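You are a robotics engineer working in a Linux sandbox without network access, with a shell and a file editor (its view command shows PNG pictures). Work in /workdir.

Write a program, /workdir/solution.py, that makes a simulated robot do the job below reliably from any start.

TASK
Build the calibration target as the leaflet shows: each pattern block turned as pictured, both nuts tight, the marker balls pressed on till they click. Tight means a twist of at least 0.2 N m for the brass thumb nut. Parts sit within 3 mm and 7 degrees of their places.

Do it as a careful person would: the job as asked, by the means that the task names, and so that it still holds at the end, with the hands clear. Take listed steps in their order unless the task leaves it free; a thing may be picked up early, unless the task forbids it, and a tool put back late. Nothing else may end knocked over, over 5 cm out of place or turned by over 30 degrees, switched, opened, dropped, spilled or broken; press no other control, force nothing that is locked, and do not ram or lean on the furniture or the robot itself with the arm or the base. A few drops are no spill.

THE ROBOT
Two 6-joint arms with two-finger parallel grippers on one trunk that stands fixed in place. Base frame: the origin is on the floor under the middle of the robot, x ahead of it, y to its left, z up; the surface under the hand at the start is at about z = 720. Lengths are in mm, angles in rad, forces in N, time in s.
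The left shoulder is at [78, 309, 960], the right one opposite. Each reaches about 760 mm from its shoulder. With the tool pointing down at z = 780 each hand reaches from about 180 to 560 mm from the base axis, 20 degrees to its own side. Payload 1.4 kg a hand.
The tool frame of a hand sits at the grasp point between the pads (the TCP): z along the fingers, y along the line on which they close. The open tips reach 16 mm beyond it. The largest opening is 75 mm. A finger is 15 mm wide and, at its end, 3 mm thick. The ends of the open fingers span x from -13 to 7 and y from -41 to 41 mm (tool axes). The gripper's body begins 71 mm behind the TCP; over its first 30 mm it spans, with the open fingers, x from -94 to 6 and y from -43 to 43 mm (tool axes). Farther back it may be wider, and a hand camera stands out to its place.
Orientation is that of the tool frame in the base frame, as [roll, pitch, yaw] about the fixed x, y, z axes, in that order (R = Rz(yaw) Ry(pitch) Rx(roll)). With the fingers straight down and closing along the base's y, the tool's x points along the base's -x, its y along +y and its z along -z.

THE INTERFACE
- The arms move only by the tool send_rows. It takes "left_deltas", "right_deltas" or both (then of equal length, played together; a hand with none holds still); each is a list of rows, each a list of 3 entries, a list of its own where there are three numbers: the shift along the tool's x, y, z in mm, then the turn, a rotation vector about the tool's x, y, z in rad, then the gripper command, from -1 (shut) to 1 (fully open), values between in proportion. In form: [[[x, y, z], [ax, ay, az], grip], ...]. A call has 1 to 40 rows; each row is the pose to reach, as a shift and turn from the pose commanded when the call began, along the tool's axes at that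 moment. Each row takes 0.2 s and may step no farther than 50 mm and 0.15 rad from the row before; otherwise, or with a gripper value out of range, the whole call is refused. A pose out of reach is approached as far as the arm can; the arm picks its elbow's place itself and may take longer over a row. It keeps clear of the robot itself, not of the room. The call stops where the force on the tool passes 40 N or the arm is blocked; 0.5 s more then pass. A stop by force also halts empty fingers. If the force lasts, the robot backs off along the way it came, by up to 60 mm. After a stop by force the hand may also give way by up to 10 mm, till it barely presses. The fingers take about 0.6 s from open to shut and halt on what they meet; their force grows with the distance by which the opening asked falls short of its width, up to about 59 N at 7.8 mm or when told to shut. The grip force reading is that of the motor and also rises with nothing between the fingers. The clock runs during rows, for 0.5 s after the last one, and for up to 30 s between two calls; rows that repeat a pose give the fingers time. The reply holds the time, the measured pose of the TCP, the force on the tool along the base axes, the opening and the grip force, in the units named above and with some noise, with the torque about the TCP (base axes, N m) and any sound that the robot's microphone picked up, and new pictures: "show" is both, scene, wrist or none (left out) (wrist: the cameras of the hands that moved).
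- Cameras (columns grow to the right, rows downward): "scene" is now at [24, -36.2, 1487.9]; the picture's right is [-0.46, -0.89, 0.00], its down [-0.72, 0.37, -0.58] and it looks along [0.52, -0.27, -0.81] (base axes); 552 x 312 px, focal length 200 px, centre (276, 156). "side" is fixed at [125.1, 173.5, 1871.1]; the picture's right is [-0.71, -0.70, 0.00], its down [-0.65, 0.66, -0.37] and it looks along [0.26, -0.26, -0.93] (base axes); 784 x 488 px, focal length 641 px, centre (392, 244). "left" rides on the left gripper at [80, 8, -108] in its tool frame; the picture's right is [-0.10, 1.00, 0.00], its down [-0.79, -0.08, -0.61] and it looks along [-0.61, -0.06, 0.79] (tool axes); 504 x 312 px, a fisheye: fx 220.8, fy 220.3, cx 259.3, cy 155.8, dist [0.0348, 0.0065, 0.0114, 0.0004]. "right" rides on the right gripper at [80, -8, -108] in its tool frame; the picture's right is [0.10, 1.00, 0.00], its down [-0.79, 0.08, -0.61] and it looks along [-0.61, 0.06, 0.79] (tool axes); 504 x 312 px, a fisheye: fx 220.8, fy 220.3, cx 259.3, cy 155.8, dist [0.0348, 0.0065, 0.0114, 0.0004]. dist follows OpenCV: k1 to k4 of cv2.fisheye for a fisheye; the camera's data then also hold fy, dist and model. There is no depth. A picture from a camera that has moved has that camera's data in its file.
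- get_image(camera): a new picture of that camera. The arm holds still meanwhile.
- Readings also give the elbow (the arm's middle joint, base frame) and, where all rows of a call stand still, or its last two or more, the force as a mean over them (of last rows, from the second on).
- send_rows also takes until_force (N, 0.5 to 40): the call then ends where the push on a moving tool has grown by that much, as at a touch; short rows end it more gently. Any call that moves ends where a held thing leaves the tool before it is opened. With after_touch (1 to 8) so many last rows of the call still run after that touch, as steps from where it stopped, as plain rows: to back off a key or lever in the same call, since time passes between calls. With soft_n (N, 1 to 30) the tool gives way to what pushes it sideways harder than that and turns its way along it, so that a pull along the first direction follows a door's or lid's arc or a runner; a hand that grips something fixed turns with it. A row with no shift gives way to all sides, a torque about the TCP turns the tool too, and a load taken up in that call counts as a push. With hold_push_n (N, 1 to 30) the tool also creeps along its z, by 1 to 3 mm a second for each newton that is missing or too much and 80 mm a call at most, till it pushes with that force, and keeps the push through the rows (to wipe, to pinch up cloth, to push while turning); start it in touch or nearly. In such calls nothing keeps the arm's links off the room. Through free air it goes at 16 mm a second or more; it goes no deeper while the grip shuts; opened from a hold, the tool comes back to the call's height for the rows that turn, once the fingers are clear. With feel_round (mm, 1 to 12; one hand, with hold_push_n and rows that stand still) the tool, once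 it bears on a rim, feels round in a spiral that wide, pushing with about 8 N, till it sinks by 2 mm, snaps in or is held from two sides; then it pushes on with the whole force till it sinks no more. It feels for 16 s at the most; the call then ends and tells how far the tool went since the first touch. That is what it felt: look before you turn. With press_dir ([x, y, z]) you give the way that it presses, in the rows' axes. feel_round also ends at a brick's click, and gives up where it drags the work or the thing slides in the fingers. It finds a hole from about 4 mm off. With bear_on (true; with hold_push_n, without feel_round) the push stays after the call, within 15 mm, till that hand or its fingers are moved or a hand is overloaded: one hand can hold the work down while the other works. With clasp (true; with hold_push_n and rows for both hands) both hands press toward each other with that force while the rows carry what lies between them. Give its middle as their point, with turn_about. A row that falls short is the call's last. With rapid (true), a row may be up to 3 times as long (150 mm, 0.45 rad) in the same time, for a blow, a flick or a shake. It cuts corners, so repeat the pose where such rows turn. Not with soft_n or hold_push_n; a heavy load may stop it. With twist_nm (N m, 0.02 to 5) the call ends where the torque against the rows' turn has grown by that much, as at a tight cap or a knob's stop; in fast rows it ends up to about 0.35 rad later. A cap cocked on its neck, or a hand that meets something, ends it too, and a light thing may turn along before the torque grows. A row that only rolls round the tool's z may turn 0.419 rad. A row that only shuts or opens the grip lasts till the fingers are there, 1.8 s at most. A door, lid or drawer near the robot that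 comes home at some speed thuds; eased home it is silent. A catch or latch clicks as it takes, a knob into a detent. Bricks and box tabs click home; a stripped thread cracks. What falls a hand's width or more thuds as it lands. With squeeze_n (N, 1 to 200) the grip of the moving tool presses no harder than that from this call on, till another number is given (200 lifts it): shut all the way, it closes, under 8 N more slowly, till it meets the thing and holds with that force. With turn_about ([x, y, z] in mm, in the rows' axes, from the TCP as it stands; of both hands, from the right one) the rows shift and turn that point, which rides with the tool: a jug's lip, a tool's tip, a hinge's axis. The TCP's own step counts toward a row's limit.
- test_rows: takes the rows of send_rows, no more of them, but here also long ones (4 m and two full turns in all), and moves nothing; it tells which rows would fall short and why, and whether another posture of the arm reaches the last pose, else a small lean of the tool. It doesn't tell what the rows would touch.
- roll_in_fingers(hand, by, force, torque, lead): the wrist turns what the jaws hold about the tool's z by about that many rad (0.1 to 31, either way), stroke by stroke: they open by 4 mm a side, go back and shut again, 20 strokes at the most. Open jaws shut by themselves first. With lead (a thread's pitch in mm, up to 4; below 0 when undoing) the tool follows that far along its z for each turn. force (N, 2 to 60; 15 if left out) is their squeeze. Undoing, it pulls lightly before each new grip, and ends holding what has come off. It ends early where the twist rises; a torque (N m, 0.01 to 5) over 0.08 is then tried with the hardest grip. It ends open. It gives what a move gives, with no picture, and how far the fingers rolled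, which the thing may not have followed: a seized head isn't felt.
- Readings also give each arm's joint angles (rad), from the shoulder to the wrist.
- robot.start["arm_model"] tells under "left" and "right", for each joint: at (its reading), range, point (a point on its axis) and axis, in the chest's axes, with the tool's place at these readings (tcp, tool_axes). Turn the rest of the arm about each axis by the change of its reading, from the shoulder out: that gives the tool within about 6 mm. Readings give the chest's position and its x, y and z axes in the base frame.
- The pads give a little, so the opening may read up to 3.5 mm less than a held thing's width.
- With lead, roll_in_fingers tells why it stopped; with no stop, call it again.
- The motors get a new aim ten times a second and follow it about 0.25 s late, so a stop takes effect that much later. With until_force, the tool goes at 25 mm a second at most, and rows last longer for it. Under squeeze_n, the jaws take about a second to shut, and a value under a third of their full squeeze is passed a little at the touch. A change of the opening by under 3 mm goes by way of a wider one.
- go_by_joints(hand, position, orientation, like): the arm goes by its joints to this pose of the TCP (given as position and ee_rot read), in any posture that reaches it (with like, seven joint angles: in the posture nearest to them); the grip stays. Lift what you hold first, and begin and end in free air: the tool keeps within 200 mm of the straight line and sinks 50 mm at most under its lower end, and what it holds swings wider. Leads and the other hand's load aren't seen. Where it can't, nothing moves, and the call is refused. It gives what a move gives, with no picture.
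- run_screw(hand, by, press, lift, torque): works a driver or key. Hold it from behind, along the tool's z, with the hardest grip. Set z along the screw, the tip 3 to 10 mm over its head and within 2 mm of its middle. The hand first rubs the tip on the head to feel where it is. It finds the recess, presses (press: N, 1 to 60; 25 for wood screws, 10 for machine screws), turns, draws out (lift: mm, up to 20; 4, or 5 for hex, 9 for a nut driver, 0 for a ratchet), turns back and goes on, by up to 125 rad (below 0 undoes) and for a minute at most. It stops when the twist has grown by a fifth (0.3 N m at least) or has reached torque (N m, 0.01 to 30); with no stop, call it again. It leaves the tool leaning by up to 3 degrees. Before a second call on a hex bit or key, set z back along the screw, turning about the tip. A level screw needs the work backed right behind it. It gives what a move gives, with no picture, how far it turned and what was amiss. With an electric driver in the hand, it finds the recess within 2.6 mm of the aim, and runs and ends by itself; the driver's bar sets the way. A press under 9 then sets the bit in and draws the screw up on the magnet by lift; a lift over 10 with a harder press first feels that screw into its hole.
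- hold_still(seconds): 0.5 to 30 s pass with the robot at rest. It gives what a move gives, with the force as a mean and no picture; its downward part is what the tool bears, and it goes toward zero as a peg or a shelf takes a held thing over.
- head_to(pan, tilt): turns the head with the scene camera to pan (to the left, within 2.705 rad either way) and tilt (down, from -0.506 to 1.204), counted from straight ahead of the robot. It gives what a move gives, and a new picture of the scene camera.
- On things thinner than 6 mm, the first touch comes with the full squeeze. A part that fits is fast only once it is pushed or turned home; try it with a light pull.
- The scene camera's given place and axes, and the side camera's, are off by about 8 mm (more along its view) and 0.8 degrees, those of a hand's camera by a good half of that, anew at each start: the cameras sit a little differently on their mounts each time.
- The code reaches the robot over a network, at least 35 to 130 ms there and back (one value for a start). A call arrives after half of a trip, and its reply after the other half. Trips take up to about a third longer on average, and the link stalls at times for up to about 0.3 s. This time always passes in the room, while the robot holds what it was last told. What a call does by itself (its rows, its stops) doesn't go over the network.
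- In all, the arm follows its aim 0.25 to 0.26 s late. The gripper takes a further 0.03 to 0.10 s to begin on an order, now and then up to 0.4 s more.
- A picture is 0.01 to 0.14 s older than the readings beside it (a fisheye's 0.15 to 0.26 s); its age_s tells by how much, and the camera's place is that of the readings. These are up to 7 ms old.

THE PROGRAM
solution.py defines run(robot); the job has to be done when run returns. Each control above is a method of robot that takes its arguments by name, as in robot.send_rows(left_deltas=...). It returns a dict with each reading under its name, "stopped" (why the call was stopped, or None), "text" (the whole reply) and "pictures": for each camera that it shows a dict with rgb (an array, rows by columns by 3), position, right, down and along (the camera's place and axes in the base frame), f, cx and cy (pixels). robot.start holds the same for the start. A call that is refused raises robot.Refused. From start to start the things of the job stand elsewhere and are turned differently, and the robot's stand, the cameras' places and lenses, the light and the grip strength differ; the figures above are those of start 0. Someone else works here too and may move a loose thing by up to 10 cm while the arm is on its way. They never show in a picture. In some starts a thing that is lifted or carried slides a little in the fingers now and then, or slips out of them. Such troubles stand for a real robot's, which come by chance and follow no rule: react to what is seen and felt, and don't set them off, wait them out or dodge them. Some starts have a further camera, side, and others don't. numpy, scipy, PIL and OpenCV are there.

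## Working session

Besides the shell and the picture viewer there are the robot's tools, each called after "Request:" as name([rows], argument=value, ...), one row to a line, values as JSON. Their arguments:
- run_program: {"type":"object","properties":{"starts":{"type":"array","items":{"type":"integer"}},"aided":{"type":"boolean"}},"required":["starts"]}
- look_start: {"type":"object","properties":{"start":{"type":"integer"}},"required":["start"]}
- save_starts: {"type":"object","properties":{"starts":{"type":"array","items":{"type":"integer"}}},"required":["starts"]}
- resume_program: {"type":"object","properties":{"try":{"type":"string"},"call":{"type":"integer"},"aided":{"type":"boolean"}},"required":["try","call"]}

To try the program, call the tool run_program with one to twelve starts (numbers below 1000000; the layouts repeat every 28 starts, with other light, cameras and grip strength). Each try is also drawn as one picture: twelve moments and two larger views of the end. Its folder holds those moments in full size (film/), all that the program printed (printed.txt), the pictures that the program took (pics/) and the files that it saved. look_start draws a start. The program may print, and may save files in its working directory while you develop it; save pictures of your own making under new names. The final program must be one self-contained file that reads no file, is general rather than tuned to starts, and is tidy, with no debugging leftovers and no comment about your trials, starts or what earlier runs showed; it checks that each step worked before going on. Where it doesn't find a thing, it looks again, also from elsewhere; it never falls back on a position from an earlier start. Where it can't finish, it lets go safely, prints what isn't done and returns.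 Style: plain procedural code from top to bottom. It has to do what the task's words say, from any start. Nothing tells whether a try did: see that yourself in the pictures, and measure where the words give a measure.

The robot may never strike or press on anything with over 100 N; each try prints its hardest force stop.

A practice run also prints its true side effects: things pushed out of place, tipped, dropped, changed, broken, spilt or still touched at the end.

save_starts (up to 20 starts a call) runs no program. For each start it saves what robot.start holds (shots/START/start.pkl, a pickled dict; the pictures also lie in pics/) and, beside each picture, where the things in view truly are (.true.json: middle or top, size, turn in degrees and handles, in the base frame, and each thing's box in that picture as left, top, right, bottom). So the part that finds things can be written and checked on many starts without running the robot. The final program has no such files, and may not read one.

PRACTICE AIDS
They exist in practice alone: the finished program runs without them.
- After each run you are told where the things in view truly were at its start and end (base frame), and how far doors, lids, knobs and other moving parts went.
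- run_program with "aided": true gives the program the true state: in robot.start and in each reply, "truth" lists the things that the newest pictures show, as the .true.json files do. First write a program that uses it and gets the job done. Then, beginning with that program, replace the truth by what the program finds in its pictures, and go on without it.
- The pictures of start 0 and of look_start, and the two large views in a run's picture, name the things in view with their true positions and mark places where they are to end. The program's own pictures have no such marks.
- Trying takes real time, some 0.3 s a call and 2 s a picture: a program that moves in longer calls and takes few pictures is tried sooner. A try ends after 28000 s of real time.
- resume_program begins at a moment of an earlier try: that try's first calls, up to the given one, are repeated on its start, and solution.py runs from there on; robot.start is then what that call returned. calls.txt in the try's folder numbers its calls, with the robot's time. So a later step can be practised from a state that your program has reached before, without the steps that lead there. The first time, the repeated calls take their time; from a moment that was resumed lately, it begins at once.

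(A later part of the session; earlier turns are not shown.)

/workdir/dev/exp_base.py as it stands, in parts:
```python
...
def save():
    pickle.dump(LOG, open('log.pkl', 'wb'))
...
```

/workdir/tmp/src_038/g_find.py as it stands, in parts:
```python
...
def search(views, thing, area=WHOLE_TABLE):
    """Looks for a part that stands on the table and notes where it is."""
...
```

Request:
run_program(starts=[247,248,249,250,251,252,253,254,255,256,257,261])

```text
start 247: the program ran to its end; ended at 1844 s after 894 calls; force stops 0; side effects: none; picture: runs/039_start247/film.png
truly, at the start (base frame, mm): green pattern block middle [620.0, -353.0, 732.0], turned 10.0 degrees; white pattern block middle [718.0, -166.0, 732.0], turned 51.0 degrees; orange pattern block middle [736.0, -250.0, 732.0], turned -84.0 degrees; purple pattern block middle [460.0, 11.0, 732.0], turned 124.0 degrees; yellow pattern block middle [454.0, -208.0, 732.0], turned -22.0 degrees; striped scale bar middle [399.0, -121.0, 727.0], turned 162.0 degrees; round bubble level middle [548.0, -170.0, 729.0], turned -26.0 degrees; blue marker post middle [457.0, 305.0, 773.0], turned 11.0 degrees; red marker post middle [438.0, 410.0, 761.0], turned 11.0 degrees; black marker post middle [476.0, 201.0, 786.0], turned 11.0 degrees; red marker post middle [447.0, 358.0, 761.0], turned 11.0 degrees; blue marker post middle [467.0, 253.0, 773.0], turned 11.0 degrees; brass thumb nut middle [608.0, -302.0, 728.0], turned -118.0 degrees; brass thumb nut middle [551.0, -275.0, 728.0], turned 178.0 degrees; marker ball middle [375.0, 398.0, 744.0], turned 11.0 degrees; marker ball middle [384.0, 346.0, 744.0], turned 11.0 degrees
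truly, at the end (base frame, mm): green pattern block middle [385.0, 94.0, 746.0], turned -92.0 degrees; white pattern block middle [385.0, 49.0, 746.0], turned -91.0 degrees; orange pattern block middle [384.0, 2.0, 746.0], turned -91.0 degrees; purple pattern block middle [383.0, -44.0, 746.0], turned -91.0 degrees; yellow pattern block middle [382.0, -90.0, 746.0], turned -91.0 degrees; striped scale bar middle [434.0, 2.0, 741.0], turned -91.0 degrees; round bubble level middle [503.0, -28.0, 743.0], turned -12.0 degrees; blue marker post middle [487.0, 105.0, 777.0], turned -16.0 degrees; red marker post middle [509.0, 60.0, 765.0], turned -31.0 degrees; black marker post middle [488.0, 16.0, 790.0], turned -1.0 degrees; red marker post middle [483.0, -65.0, 765.0], turned -46.0 degrees; blue marker post middle [506.0, -106.0, 777.0], turned -31.0 degrees; brass thumb nut middle [433.0, -87.0, 755.0], turned -120.0 degrees; brass thumb nut middle [435.0, 89.0, 755.0], turned -169.0 degrees; marker ball middle [487.0, 105.0, 829.0], turned -31.0 degrees; marker ball middle [483.0, -65.0, 804.0], turned -46.0 degrees

start 248: the program ran to its end; ended at 1657 s after 803 calls; force stops 0; side effects: none; picture: runs/039_start248/film.png
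truly, at the start (base frame, mm): green pattern block middle [549.0, -279.0, 732.0], turned -151.0 degrees; white pattern block middle [421.0, -117.0, 732.0], turned 115.0 degrees; orange pattern block middle [341.0, -249.0, 732.0], turned 24.0 degrees; purple pattern block middle [620.0, -233.0, 732.0], turned 139.0 degrees; yellow pattern block middle [530.0, -208.0, 732.0], turned -82.0 degrees; striped scale bar middle [381.0, 38.0, 727.0], turned 87.0 degrees; round bubble level middle [464.0, -57.0, 729.0], turned 44.0 degrees; blue marker post middle [459.0, 388.0, 773.0], turned 4.0 degrees; red marker post middle [452.0, 494.0, 761.0], turned 4.0 degrees; black marker post middle [466.0, 282.0, 786.0], turned 4.0 degrees; red marker post middle [455.0, 441.0, 761.0], turned 4.0 degrees; blue marker post middle [462.0, 335.0, 773.0], turned 4.0 degrees; brass thumb nut middle [613.0, -322.0, 728.0], turned -118.0 degrees; brass thumb nut middle [315.0, -145.0, 728.0], turned -70.0 degrees; marker ball middle [388.0, 490.0, 744.0], turned 4.0 degrees; marker ball middle [391.0, 437.0, 744.0], turned 4.0 degrees
truly, at the end (base frame, mm): green pattern block middle [393.0, 124.0, 746.0], turned -89.0 degrees; white pattern block middle [394.0, 78.0, 746.0], turned -90.0 degrees; orange pattern block middle [394.0, 32.0, 746.0], turned -89.0 degrees; purple pattern block middle [394.0, -14.0, 746.0], turned -89.0 degrees; yellow pattern block middle [395.0, -60.0, 746.0], turned -90.0 degrees; striped scale bar middle [445.0, 33.0, 741.0], turned 90.0 degrees; round bubble level middle [514.0, 6.0, 743.0], turned 44.0 degrees; blue marker post middle [519.0, -73.0, 777.0], turned -59.0 degrees; red marker post middle [518.0, 93.0, 765.0], turned -44.0 degrees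; black marker post middle [498.0, 49.0, 790.0], turned -14.0 degrees; red marker post middle [495.0, -33.0, 765.0], turned -59.0 degrees; blue marker post middle [495.0, 137.0, 777.0], turned -14.0 degrees; brass thumb nut middle [445.0, -55.0, 755.0], turned -117.0 degrees; brass thumb nut middle [443.0, 121.0, 755.0], turned -69.0 degrees; marker ball middle [518.0, 93.0, 804.0], turned -59.0 degrees; marker ball middle [519.0, -73.0, 829.0], turned -59.0 degrees

start 249: the program ran to its end; ended at 1753 s after 866 calls; force stops 0; side effects: none; picture: runs/039_start249/film.png
truly, at the start (base frame, mm): green pattern block middle [537.0, -183.0, 732.0], turned -63.0 degrees; white pattern block middle [463.0, -330.0, 732.0], turned 161.0 degrees; orange pattern block middle [550.0, -298.0, 732.0], turned -31.0 degrees; purple pattern block middle [383.0, -90.0, 732.0], turned 153.0 degrees; yellow pattern block middle [678.0, -137.0, 732.0], turned -64.0 degrees; striped scale bar middle [396.0, 70.0, 727.0], turned 74.0 degrees; round bubble level middle [680.0, -240.0, 729.0], turned 94.0 degrees; blue marker post middle [447.0, 348.0, 773.0], turned 7.0 degrees; red marker post middle [433.0, 454.0, 761.0], turned 7.0 degrees; black marker post middle [461.0, 243.0, 786.0], turned 7.0 degrees; red marker post middle [440.0, 401.0, 761.0], turned 7.0 degrees; blue marker post middle [454.0, 296.0, 773.0], turned 7.0 degrees; brass thumb nut middle [467.0, -109.0, 728.0], turned -108.0 degrees; brass thumb nut middle [446.0, -249.0, 728.0], turned 112.0 degrees; marker ball middle [370.0, 445.0, 744.0], turned 7.0 degrees; marker ball middle [377.0, 393.0, 744.0], turned 7.0 degrees
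truly, at the end (base frame, mm): green pattern block middle [386.0, 117.0, 746.0], turned -88.0 degrees; white pattern block middle [387.0, 71.0, 746.0], turned -89.0 degrees; orange pattern block middle [388.0, 25.0, 746.0], turned -89.0 degrees; purple pattern block middle [389.0, -21.0, 746.0], turned -88.0 degrees; yellow pattern block middle [390.0, -67.0, 746.0], turned -88.0 degrees; striped scale bar middle [439.0, 26.0, 741.0], turned 91.0 degrees; round bubble level middle [509.0, 0.0, 743.0], turned 124.0 degrees; blue marker post middle [488.0, 131.0, 777.0], turned -29.0 degrees; red marker post middle [511.0, 88.0, 765.0], turned -43.0 degrees; black marker post middle [492.0, 43.0, 790.0], turned -13.0 degrees; red marker post middle [490.0, -39.0, 765.0], turned -43.0 degrees; blue marker post middle [515.0, -78.0, 777.0], turned -29.0 degrees; brass thumb nut middle [436.0, 114.0, 755.0], turned -78.0 degrees; brass thumb nut middle [440.0, -62.0, 755.0], turned 110.0 degrees; marker ball middle [515.0, -78.0, 829.0], turned -59.0 degrees; marker ball middle [492.0, 43.0, 854.0], turned -29.0 degrees
setback: the white bar has moved

start 250: the program ran to its end; ended at 1827 s after 881 calls; force stops 0; side effects: none; picture: runs/039_start250/film.png
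truly, at the start (base frame, mm): green pattern block middle [370.0, -19.0, 732.0], turned 54.0 degrees; white pattern block middle [498.0, -362.0, 732.0], turned -96.0 degrees; orange pattern block middle [376.0, -393.0, 732.0], turned -178.0 degrees; purple pattern block middle [561.0, -249.0, 732.0], turned 72.0 degrees; yellow pattern block middle [395.0, -90.0, 732.0], turned 154.0 degrees; striped scale bar middle [278.0, 61.0, 727.0], turned 79.0 degrees; round bubble level middle [414.0, -166.0, 729.0], turned -159.0 degrees; blue marker post middle [506.0, 239.0, 773.0], turned -3.0 degrees; red marker post middle [511.0, 345.0, 761.0], turned -3.0 degrees; black marker post middle [501.0, 134.0, 786.0], turned -3.0 degrees; red marker post middle [509.0, 292.0, 761.0], turned -3.0 degrees; blue marker post middle [504.0, 187.0, 773.0], turned -3.0 degrees; brass thumb nut middle [337.0, -166.0, 728.0], turned 143.0 degrees; brass thumb nut middle [457.0, -225.0, 728.0], turned 56.0 degrees; marker ball middle [447.0, 349.0, 744.0], turned -3.0 degrees; marker ball middle [445.0, 296.0, 744.0], turned -3.0 degrees
truly, at the end (base frame, mm): green pattern block middle [369.0, 52.0, 746.0], turned -89.0 degrees; white pattern block middle [370.0, 7.0, 746.0], turned -90.0 degrees; orange pattern block middle [371.0, -39.0, 746.0], turned -89.0 degrees; purple pattern block middle [370.0, -85.0, 746.0], turned -90.0 degrees; yellow pattern block middle [371.0, -132.0, 746.0], turned -90.0 degrees; striped scale bar middle [420.0, -38.0, 741.0], turned 91.0 degrees; round bubble level middle [491.0, -67.0, 743.0], turned -143.0 degrees; blue marker post middle [496.0, -144.0, 777.0], turned -58.0 degrees; red marker post middle [494.0, 22.0, 765.0], turned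 -29.0 degrees; black marker post middle [474.0, -23.0, 790.0], turned -14.0 degrees; red marker post middle [471.0, -105.0, 765.0], turned -43.0 degrees; blue marker post middle [472.0, 65.0, 777.0], turned -14.0 degrees; brass thumb nut middle [421.0, -127.0, 755.0], turned 109.0 degrees; brass thumb nut middle [419.0, 49.0, 755.0], turned 59.0 degrees; marker ball middle [471.0, -105.0, 804.0], turned -59.0 degrees; marker ball middle [472.0, 65.0, 829.0], turned -29.0 degrees

start 251: the program ran to its end; ended at 1869 s after 930 calls; force stops 0; side effects: none; picture: runs/039_start251/film.png
truly, at the start (base frame, mm): green pattern block middle [451.0, -62.0, 732.0], turned 160.0 degrees; white pattern block middle [602.0, -353.0, 732.0], turned -55.0 degrees; orange pattern block middle [399.0, -131.0, 732.0], turned 11.0 degrees; purple pattern block middle [495.0, -340.0, 732.0], turned 128.0 degrees; yellow pattern block middle [490.0, -407.0, 732.0], turned -98.0 degrees; striped scale bar middle [294.0, -35.0, 727.0], turned 100.0 degrees; round bubble level middle [427.0, -248.0, 729.0], turned -33.0 degrees; blue marker post middle [545.0, 194.0, 773.0], turned -31.0 degrees; red marker post middle [600.0, 285.0, 761.0], turned -31.0 degrees; black marker post middle [491.0, 103.0, 786.0], turned -31.0 degrees; red marker post middle [573.0, 239.0, 761.0], turned -31.0 degrees; blue marker post middle [518.0, 148.0, 773.0], turned -31.0 degrees; brass thumb nut middle [484.0, -281.0, 728.0], turned 163.0 degrees; brass thumb nut middle [368.0, -230.0, 728.0], turned 144.0 degrees; marker ball middle [545.0, 318.0, 744.0], turned -31.0 degrees; marker ball middle [518.0, 272.0, 744.0], turned -31.0 degrees
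truly, at the end (base frame, mm): green pattern block middle [378.0, -48.0, 746.0], turned -91.0 degrees; white pattern block middle [378.0, -94.0, 746.0], turned -90.0 degrees; orange pattern block middle [378.0, -141.0, 746.0], turned -90.0 degrees; purple pattern block middle [377.0, -187.0, 746.0], turned -91.0 degrees; yellow pattern block middle [377.0, -232.0, 746.0], turned -91.0 degrees; striped scale bar middle [427.0, -140.0, 741.0], turned 90.0 degrees; round bubble level middle [497.0, -169.0, 743.0], turned -1.0 degrees; blue marker post middle [480.0, -37.0, 777.0], turned -61.0 degrees; red marker post middle [502.0, -81.0, 765.0], turned -76.0 degrees; black marker post middle [482.0, -125.0, 790.0], turned -60.0 degrees; red marker post middle [477.0, -207.0, 765.0], turned -91.0 degrees; blue marker post middle [501.0, -247.0, 777.0], turned -60.0 degrees; brass thumb nut middle [427.0, -229.0, 755.0], turned 149.0 degrees; brass thumb nut middle [428.0, -53.0, 755.0], turned 162.0 degrees; marker ball middle [482.0, -125.0, 854.0], turned -76.0 degrees; marker ball middle [480.0, -37.0, 829.0], turned -76.0 degrees
setback: the brass nut has moved

start 252: the program ran to its end; ended at 1802 s after 887 calls; force stops 0; side effects: none; picture: runs/039_start252/film.png
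truly, at the start (base frame, mm): green pattern block middle [347.0, -465.0, 732.0], turned 56.0 degrees; white pattern block middle [650.0, -399.0, 732.0], turned 141.0 degrees; orange pattern block middle [371.0, -94.0, 732.0], turned -137.0 degrees; purple pattern block middle [461.0, -332.0, 732.0], turned -144.0 degrees; yellow pattern block middle [353.0, -226.0, 732.0], turned 154.0 degrees; striped scale bar middle [311.0, 26.0, 727.0], turned 96.0 degrees; round bubble level middle [518.0, -382.0, 729.0], turned 163.0 degrees; blue marker post middle [594.0, 195.0, 773.0], turned -2.0 degrees; red marker post middle [597.0, 301.0, 761.0], turned -2.0 degrees; black marker post middle [590.0, 89.0, 786.0], turned -2.0 degrees; red marker post middle [596.0, 248.0, 761.0], turned -2.0 degrees; blue marker post middle [592.0, 142.0, 773.0], turned -2.0 degrees; brass thumb nut middle [348.0, -158.0, 728.0], turned -36.0 degrees; brass thumb nut middle [561.0, -293.0, 728.0], turned -4.0 degrees; marker ball middle [534.0, 303.0, 744.0], turned -2.0 degrees; marker ball middle [532.0, 250.0, 744.0], turned -2.0 degrees
truly, at the end (base frame, mm): green pattern block middle [377.0, -23.0, 746.0], turned -92.0 degrees; white pattern block middle [376.0, -69.0, 746.0], turned -91.0 degrees; orange pattern block middle [375.0, -114.0, 746.0], turned -91.0 degrees; purple pattern block middle [374.0, -160.0, 746.0], turned -91.0 degrees; yellow pattern block middle [373.0, -206.0, 746.0], turned -91.0 degrees; striped scale bar middle [425.0, -115.0, 741.0], turned 89.0 degrees; round bubble level middle [495.0, -145.0, 743.0], turned -168.0 degrees; blue marker post middle [498.0, -223.0, 777.0], turned -32.0 degrees; red marker post middle [474.0, -182.0, 765.0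], turned -46.0 degrees; black marker post middle [480.0, -101.0, 790.0], turned -31.0 degrees; red marker post middle [501.0, -57.0, 765.0], turned -32.0 degrees; blue marker post middle [480.0, -13.0, 777.0], turned -18.0 degrees; brass thumb nut middle [427.0, -28.0, 755.0], turned -68.0 degrees; brass thumb nut middle [424.0, -204.0, 755.0], turned -21.0 degrees; marker ball middle [480.0, -13.0, 829.0], turned -31.0 degrees; marker ball middle [474.0, -182.0, 804.0], turned -91.0 degrees

start 253: the program ran to its end; ended at 1727 s after 846 calls; force stops 0; side effects: none; picture: runs/039_start253/film.png
truly, at the start (base frame, mm): green pattern block middle [396.0, -400.0, 732.0], turned 96.0 degrees; white pattern block middle [384.0, 83.0, 732.0], turned -109.0 degrees; orange pattern block middle [559.0, -202.0, 732.0], turned 65.0 degrees; purple pattern block middle [360.0, 17.0, 732.0], turned -13.0 degrees; yellow pattern block middle [378.0, -80.0, 732.0], turned 101.0 degrees; striped scale bar middle [291.0, -199.0, 727.0], turned -94.0 degrees; round bubble level middle [559.0, -320.0, 729.0], turned -122.0 degrees; blue marker post middle [490.0, 319.0, 773.0], turned 16.0 degrees; red marker post middle [460.0, 421.0, 761.0], turned 16.0 degrees; black marker post middle [520.0, 217.0, 786.0], turned 16.0 degrees; red marker post middle [475.0, 370.0, 761.0], turned 16.0 degrees; blue marker post middle [505.0, 268.0, 773.0], turned 16.0 degrees; brass thumb nut middle [507.0, -255.0, 728.0], turned -74.0 degrees; brass thumb nut middle [477.0, -201.0, 728.0], turned -43.0 degrees; marker ball middle [399.0, 403.0, 744.0], turned 16.0 degrees; marker ball middle [414.0, 352.0, 744.0], turned 16.0 degrees
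truly, at the end (base frame, mm): green pattern block middle [375.0, 88.0, 746.0], turned -91.0 degrees; white pattern block middle [374.0, 42.0, 746.0], turned -92.0 degrees; orange pattern block middle [372.0, -3.0, 746.0], turned -91.0 degrees; purple pattern block middle [371.0, -49.0, 746.0], turned -91.0 degrees; yellow pattern block middle [370.0, -95.0, 746.0], turned -92.0 degrees; striped scale bar middle [422.0, -4.0, 741.0], turned -91.0 degrees; round bubble level middle [492.0, -34.0, 743.0], turned -93.0 degrees; blue marker post middle [494.0, -113.0, 777.0], turned -32.0 degrees; red marker post middle [498.0, 53.0, 765.0], turned -32.0 degrees; black marker post middle [477.0, 9.0, 790.0], turned -1.0 degrees; red marker post middle [471.0, -72.0, 765.0], turned -32.0 degrees; blue marker post middle [477.0, 98.0, 777.0], turned -16.0 degrees; brass thumb nut middle [425.0, 83.0, 755.0], turned -59.0 degrees; brass thumb nut middle [420.0, -93.0, 755.0], turned -58.0 degrees; marker ball middle [477.0, 9.0, 854.0], turned -32.0 degrees; marker ball middle [471.0, -72.0, 804.0], turned -32.0 degrees

start 254: the program ran to its end; ended at 373 s after 153 calls; force stops 0; side effects: none; picture: runs/039_start254/film.png
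truly, at the start (base frame, mm): green pattern block middle [647.0, -115.0, 732.0], turned 152.0 degrees; white pattern block middle [394.0, -336.0, 732.0], turned -59.0 degrees; orange pattern block middle [406.0, -103.0, 732.0], turned -64.0 degrees; purple pattern block middle [394.0, 190.0, 732.0], turned 160.0 degrees; yellow pattern block middle [440.0, -217.0, 732.0], turned -58.0 degrees; striped scale bar middle [393.0, 36.0, 727.0], turned -96.0 degrees; round bubble level middle [329.0, -224.0, 729.0], turned -160.0 degrees; blue marker post middle [426.0, 377.0, 773.0], turned 2.0 degrees; red marker post middle [422.0, 483.0, 761.0], turned 2.0 degrees; black marker post middle [429.0, 271.0, 786.0], turned 2.0 degrees; red marker post middle [424.0, 430.0, 761.0], turned 2.0 degrees; blue marker post middle [428.0, 324.0, 773.0], turned 2.0 degrees; brass thumb nut middle [299.0, -132.0, 728.0], turned -110.0 degrees; brass thumb nut middle [277.0, 12.0, 728.0], turned -134.0 degrees; marker ball middle [358.0, 481.0, 744.0], turned 2.0 degrees; marker ball middle [360.0, 428.0, 744.0], turned 2.0 degrees
truly, at the end (base frame, mm): green pattern block middle [647.0, -115.0, 732.0], turned 152.0 degrees; white pattern block middle [394.0, -336.0, 732.0], turned -59.0 degrees; orange pattern block middle [379.0, -155.0, 732.0], turned -89.0 degrees; purple pattern block middle [276.0, -28.0, 732.0], turned 2.0 degrees; yellow pattern block middle [440.0, -217.0, 732.0], turned -58.0 degrees; striped scale bar middle [420.0, 36.0, 741.0], turned -87.0 degrees; round bubble level middle [329.0, -224.0, 729.0], turned -160.0 degrees; blue marker post middle [426.0, 377.0, 773.0], turned 2.0 degrees; red marker post middle [422.0, 483.0, 761.0], turned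 2.0 degrees; black marker post middle [429.0, 271.0, 786.0], turned 2.0 degrees; red marker post middle [424.0, 430.0, 761.0], turned 2.0 degrees; blue marker post middle [428.0, 324.0, 773.0], turned 2.0 degrees; brass thumb nut middle [299.0, -132.0, 728.0], turned -110.0 degrees; brass thumb nut middle [194.0, 46.0, 728.0], turned -134.0 degrees; marker ball middle [358.0, 481.0, 744.0], turned 2.0 degrees; marker ball middle [360.0, 428.0, 744.0], turned 2.0 degrees
setback: a part has moved
setback: no way to grip the nut
setback: no way to grip the nut
setback: no way to grip the nut
setback: no way to grip the nut
setback: no way to grip the nut
setback: no way to grip the nut
setback: no way to grip the nut
setback: no way to grip the nut
stopped: too many setbacks
not done: brass nut, brass nut, green block, white block, orange block, purple block, yellow block, lime level, blue post, red post, black post, red post, blue post, pearl ball, pearl ball, pearl ball, pearl ball, pearl ball

start 255: the program ran to its end; ended at 1884 s after 872 calls; force stops 0; side effects: none; picture: runs/039_start255/film.png
truly, at the start (base frame, mm): green pattern block middle [411.0, -340.0, 732.0], turned -165.0 degrees; white pattern block middle [582.0, -414.0, 732.0], turned 79.0 degrees; orange pattern block middle [457.0, -462.0, 732.0], turned 144.0 degrees; purple pattern block middle [591.0, -292.0, 732.0], turned -97.0 degrees; yellow pattern block middle [362.0, -73.0, 732.0], turned 23.0 degrees; striped scale bar middle [303.0, -2.0, 727.0], turned -8.0 degrees; round bubble level middle [331.0, -270.0, 729.0], turned -114.0 degrees; blue marker post middle [522.0, 196.0, 773.0], turned -17.0 degrees; red marker post middle [553.0, 298.0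, 761.0], turned -17.0 degrees; black marker post middle [491.0, 95.0, 786.0], turned -17.0 degrees; red marker post middle [537.0, 247.0, 761.0], turned -17.0 degrees; blue marker post middle [506.0, 145.0, 773.0], turned -17.0 degrees; brass thumb nut middle [294.0, -205.0, 728.0], turned -150.0 degrees; brass thumb nut middle [496.0, -329.0, 728.0], turned -143.0 degrees; marker ball middle [491.0, 316.0, 744.0], turned -17.0 degrees; marker ball middle [476.0, 265.0, 744.0], turned -17.0 degrees
truly, at the end (base frame, mm): green pattern block middle [388.0, -39.0, 746.0], turned -90.0 degrees; white pattern block middle [388.0, -86.0, 746.0], turned -90.0 degrees; orange pattern block middle [388.0, -132.0, 746.0], turned -90.0 degrees; purple pattern block middle [388.0, -177.0, 746.0], turned -91.0 degrees; yellow pattern block middle [389.0, -223.0, 746.0], turned -90.0 degrees; striped scale bar middle [438.0, -131.0, 741.0], turned 90.0 degrees; round bubble level middle [508.0, -160.0, 743.0], turned -100.0 degrees; blue marker post middle [490.0, -28.0, 777.0], turned -45.0 degrees; red marker post middle [489.0, -198.0, 765.0], turned -75.0 degrees; black marker post middle [492.0, -116.0, 790.0], turned -29.0 degrees; red marker post middle [512.0, -71.0, 765.0], turned -60.0 degrees; blue marker post middle [513.0, -237.0, 777.0], turned -60.0 degrees; brass thumb nut middle [438.0, -44.0, 755.0], turned 150.0 degrees; brass thumb nut middle [438.0, -220.0, 755.0], turned -160.0 degrees; marker ball middle [492.0, -116.0, 854.0], turned -60.0 degrees; marker ball middle [512.0, -71.0, 804.0], turned -60.0 degrees
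setback: the block doesn't sit right

start 256: the program ran to its end; ended at 1674 s after 839 calls; force stops 0; side effects: none; picture: runs/039_start256/film.png
truly, at the start (base frame, mm): green pattern block middle [584.0, -291.0, 732.0], turned 53.0 degrees; white pattern block middle [358.0, -146.0, 732.0], turned 163.0 degrees; orange pattern block middle [235.0, -343.0, 732.0], turned -14.0 degrees; purple pattern block middle [290.0, -198.0, 732.0], turned -48.0 degrees; yellow pattern block middle [596.0, -382.0, 732.0], turned -61.0 degrees; striped scale bar middle [285.0, 33.0, 727.0], turned -119.0 degrees; round bubble level middle [553.0, -208.0, 729.0], turned 26.0 degrees; blue marker post middle [574.0, 263.0, 773.0], turned -26.0 degrees; red marker post middle [621.0, 358.0, 761.0], turned -26.0 degrees; black marker post middle [527.0, 168.0, 786.0], turned -26.0 degrees; red marker post middle [598.0, 311.0, 761.0], turned -26.0 degrees; blue marker post middle [551.0, 216.0, 773.0], turned -26.0 degrees; brass thumb nut middle [397.0, -219.0, 728.0], turned 98.0 degrees; brass thumb nut middle [454.0, -247.0, 728.0], turned -102.0 degrees; marker ball middle [564.0, 387.0, 744.0], turned -26.0 degrees; marker ball middle [540.0, 339.0, 744.0], turned -26.0 degrees
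truly, at the end (base frame, mm): green pattern block middle [391.0, 80.0, 746.0], turned -92.0 degrees; white pattern block middle [389.0, 34.0, 746.0], turned -92.0 degrees; orange pattern block middle [387.0, -12.0, 746.0], turned -93.0 degrees; purple pattern block middle [384.0, -58.0, 746.0], turned -93.0 degrees; yellow pattern block middle [382.0, -103.0, 746.0], turned -93.0 degrees; striped scale bar middle [437.0, -13.0, 741.0], turned -92.0 degrees; round bubble level middle [506.0, -44.0, 743.0], turned 39.0 degrees; blue marker post middle [506.0, -123.0, 777.0], turned -63.0 degrees; red marker post middle [484.0, -82.0, 765.0], turned -77.0 degrees; black marker post middle [492.0, 0.0, 790.0], turned -47.0 degrees; red marker post middle [514.0, 43.0, 765.0], turned -62.0 degrees; blue marker post middle [494.0, 88.0, 777.0], turned -47.0 degrees; brass thumb nut middle [441.0, 74.0, 755.0], turned 97.0 degrees; brass thumb nut middle [433.0, -102.0, 755.0], turned -119.0 degrees; marker ball middle [494.0, 88.0, 829.0], turned -62.0 degrees; marker ball middle [492.0, 0.0, 854.0], turned -62.0 degrees

start 257: the program ran to its end; ended at 1762 s after 863 calls; force stops 0; side effects: none; picture: runs/039_start257/film.png
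truly, at the start (base frame, mm): green pattern block middle [300.0, -107.0, 732.0], turned -77.0 degrees; white pattern block middle [563.0, -428.0, 732.0], turned -67.0 degrees; orange pattern block middle [644.0, -432.0, 732.0], turned -80.0 degrees; purple pattern block middle [384.0, -349.0, 732.0], turned 168.0 degrees; yellow pattern block middle [667.0, -326.0, 732.0], turned -157.0 degrees; striped scale bar middle [339.0, 34.0, 727.0], turned 11.0 degrees; round bubble level middle [517.0, -293.0, 729.0], turned -111.0 degrees; blue marker post middle [504.0, 227.0, 773.0], turned 6.0 degrees; red marker post middle [494.0, 333.0, 761.0], turned 6.0 degrees; black marker post middle [515.0, 122.0, 786.0], turned 6.0 degrees; red marker post middle [499.0, 280.0, 761.0], turned 6.0 degrees; blue marker post middle [510.0, 175.0, 773.0], turned 6.0 degrees; brass thumb nut middle [325.0, -390.0, 728.0], turned -75.0 degrees; brass thumb nut middle [462.0, -216.0, 728.0], turned 120.0 degrees; marker ball middle [430.0, 326.0, 744.0], turned 6.0 degrees; marker ball middle [435.0, 273.0, 744.0], turned 6.0 degrees
truly, at the end (base frame, mm): green pattern block middle [392.0, 19.0, 746.0], turned -91.0 degrees; white pattern block middle [391.0, -27.0, 746.0], turned -91.0 degrees; orange pattern block middle [390.0, -72.0, 746.0], turned -91.0 degrees; purple pattern block middle [390.0, -118.0, 746.0], turned -90.0 degrees; yellow pattern block middle [389.0, -165.0, 746.0], turned -91.0 degrees; striped scale bar middle [441.0, -73.0, 741.0], turned -91.0 degrees; round bubble level middle [510.0, -102.0, 743.0], turned -81.0 degrees; blue marker post middle [513.0, -180.0, 777.0], turned -45.0 degrees; red marker post middle [490.0, -140.0, 765.0],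 turned -46.0 degrees; black marker post middle [495.0, -58.0, 790.0], turned -15.0 degrees; red marker post middle [515.0, -15.0, 765.0], turned -16.0 degrees; blue marker post middle [494.0, 30.0, 777.0], turned 0.0 degrees; brass thumb nut middle [439.0, -161.0, 755.0], turned -44.0 degrees; brass thumb nut middle [441.0, 15.0, 755.0], turned 121.0 degrees; marker ball middle [495.0, -58.0, 854.0], turned -46.0 degrees; marker ball middle [490.0, -140.0, 804.0], turned -30.0 degrees
setback: the white bar has moved

start 261: the program ran to its end; ended at 1940 s after 955 calls; force stops 0; side effects: none; picture: runs/039_start261/film.png
truly, at the start (base frame, mm): green pattern block middle [513.0, 142.0, 732.0], turned -149.0 degrees; white pattern block middle [652.0, -305.0, 732.0], turned 74.0 degrees; orange pattern block middle [730.0, -266.0, 732.0], turned 62.0 degrees; purple pattern block middle [463.0, 8.0, 732.0], turned 69.0 degrees; yellow pattern block middle [505.0, -203.0, 732.0], turned -8.0 degrees; striped scale bar middle [325.0, -191.0, 727.0], turned -60.0 degrees; round bubble level middle [728.0, -168.0, 729.0], turned -25.0 degrees; blue marker post middle [499.0, 340.0, 773.0], turned 23.0 degrees; red marker post middle [457.0, 437.0, 761.0], turned 23.0 degrees; black marker post middle [542.0, 242.0, 786.0], turned 23.0 degrees; red marker post middle [478.0, 388.0, 761.0], turned 23.0 degrees; blue marker post middle [520.0, 291.0, 773.0], turned 23.0 degrees; brass thumb nut middle [594.0, -170.0, 728.0], turned -154.0 degrees; brass thumb nut middle [780.0, -367.0, 728.0], turned -169.0 degrees; marker ball middle [398.0, 411.0, 744.0], turned 23.0 degrees; marker ball middle [420.0, 363.0, 744.0], turned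 23.0 degrees
truly, at the end (base frame, mm): green pattern block middle [372.0, 94.0, 746.0], turned -91.0 degrees; white pattern block middle [371.0, 47.0, 746.0], turned -91.0 degrees; orange pattern block middle [370.0, 1.0, 746.0], turned -91.0 degrees; purple pattern block middle [370.0, -44.0, 746.0], turned -91.0 degrees; yellow pattern block middle [370.0, -90.0, 746.0], turned -91.0 degrees; striped scale bar middle [421.0, 1.0, 741.0], turned 89.0 degrees; round bubble level middle [490.0, -28.0, 743.0], turned -10.0 degrees; blue marker post middle [474.0, 104.0, 777.0], turned -15.0 degrees; red marker post middle [470.0, -66.0, 765.0], turned -31.0 degrees; black marker post middle [475.0, 16.0, 790.0], turned 0.0 degrees; red marker post middle [495.0, 60.0, 765.0], turned -16.0 degrees; blue marker post middle [494.0, -106.0, 777.0], turned -14.0 degrees; brass thumb nut middle [420.0, -87.0, 755.0], turned -170.0 degrees; brass thumb nut middle [422.0, 89.0, 755.0], turned -124.0 degrees; marker ball middle [495.0, 60.0, 804.0], turned -16.0 degrees; marker ball middle [475.0, 16.0, 854.0], turned -15.0 degrees
setback: a part has moved
```

```bash
cd /workdir; ls runs/039_start254/pics/*.png | sed 's/.*\///' | sort -n | tail -12 | tr '\n' ' '; python3 - <<'E'
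import glob,re
from PIL import Image
fs=sorted(glob.glob('runs/039_start254/pics/*.png'),key=lambda f:int(re.search(r'pics/(\d+)',f)[1]))[-3:]
out=Image.new('RGB',(1008,624))
for i,f in enumerate(fs): out.paste(Image.open(f).point(lambda v:255*(v/255)**.6),(i%2*504,i//2*312))
out.paste(Image.open(sorted(glob.glob('runs/039_start254/film/*'))[-1]).resize((504,312)).point(lambda v:255*(v/255)**.6),(504,312)); out.save('tmp/v.png')
E
```

```text
143_right.png 145_right.png 148_right.png 150_right.png 154_right.png 159_left.png 162_left.png 166_left.png 169_left.png 172_left.png 176_left.png 179_left.png 
```

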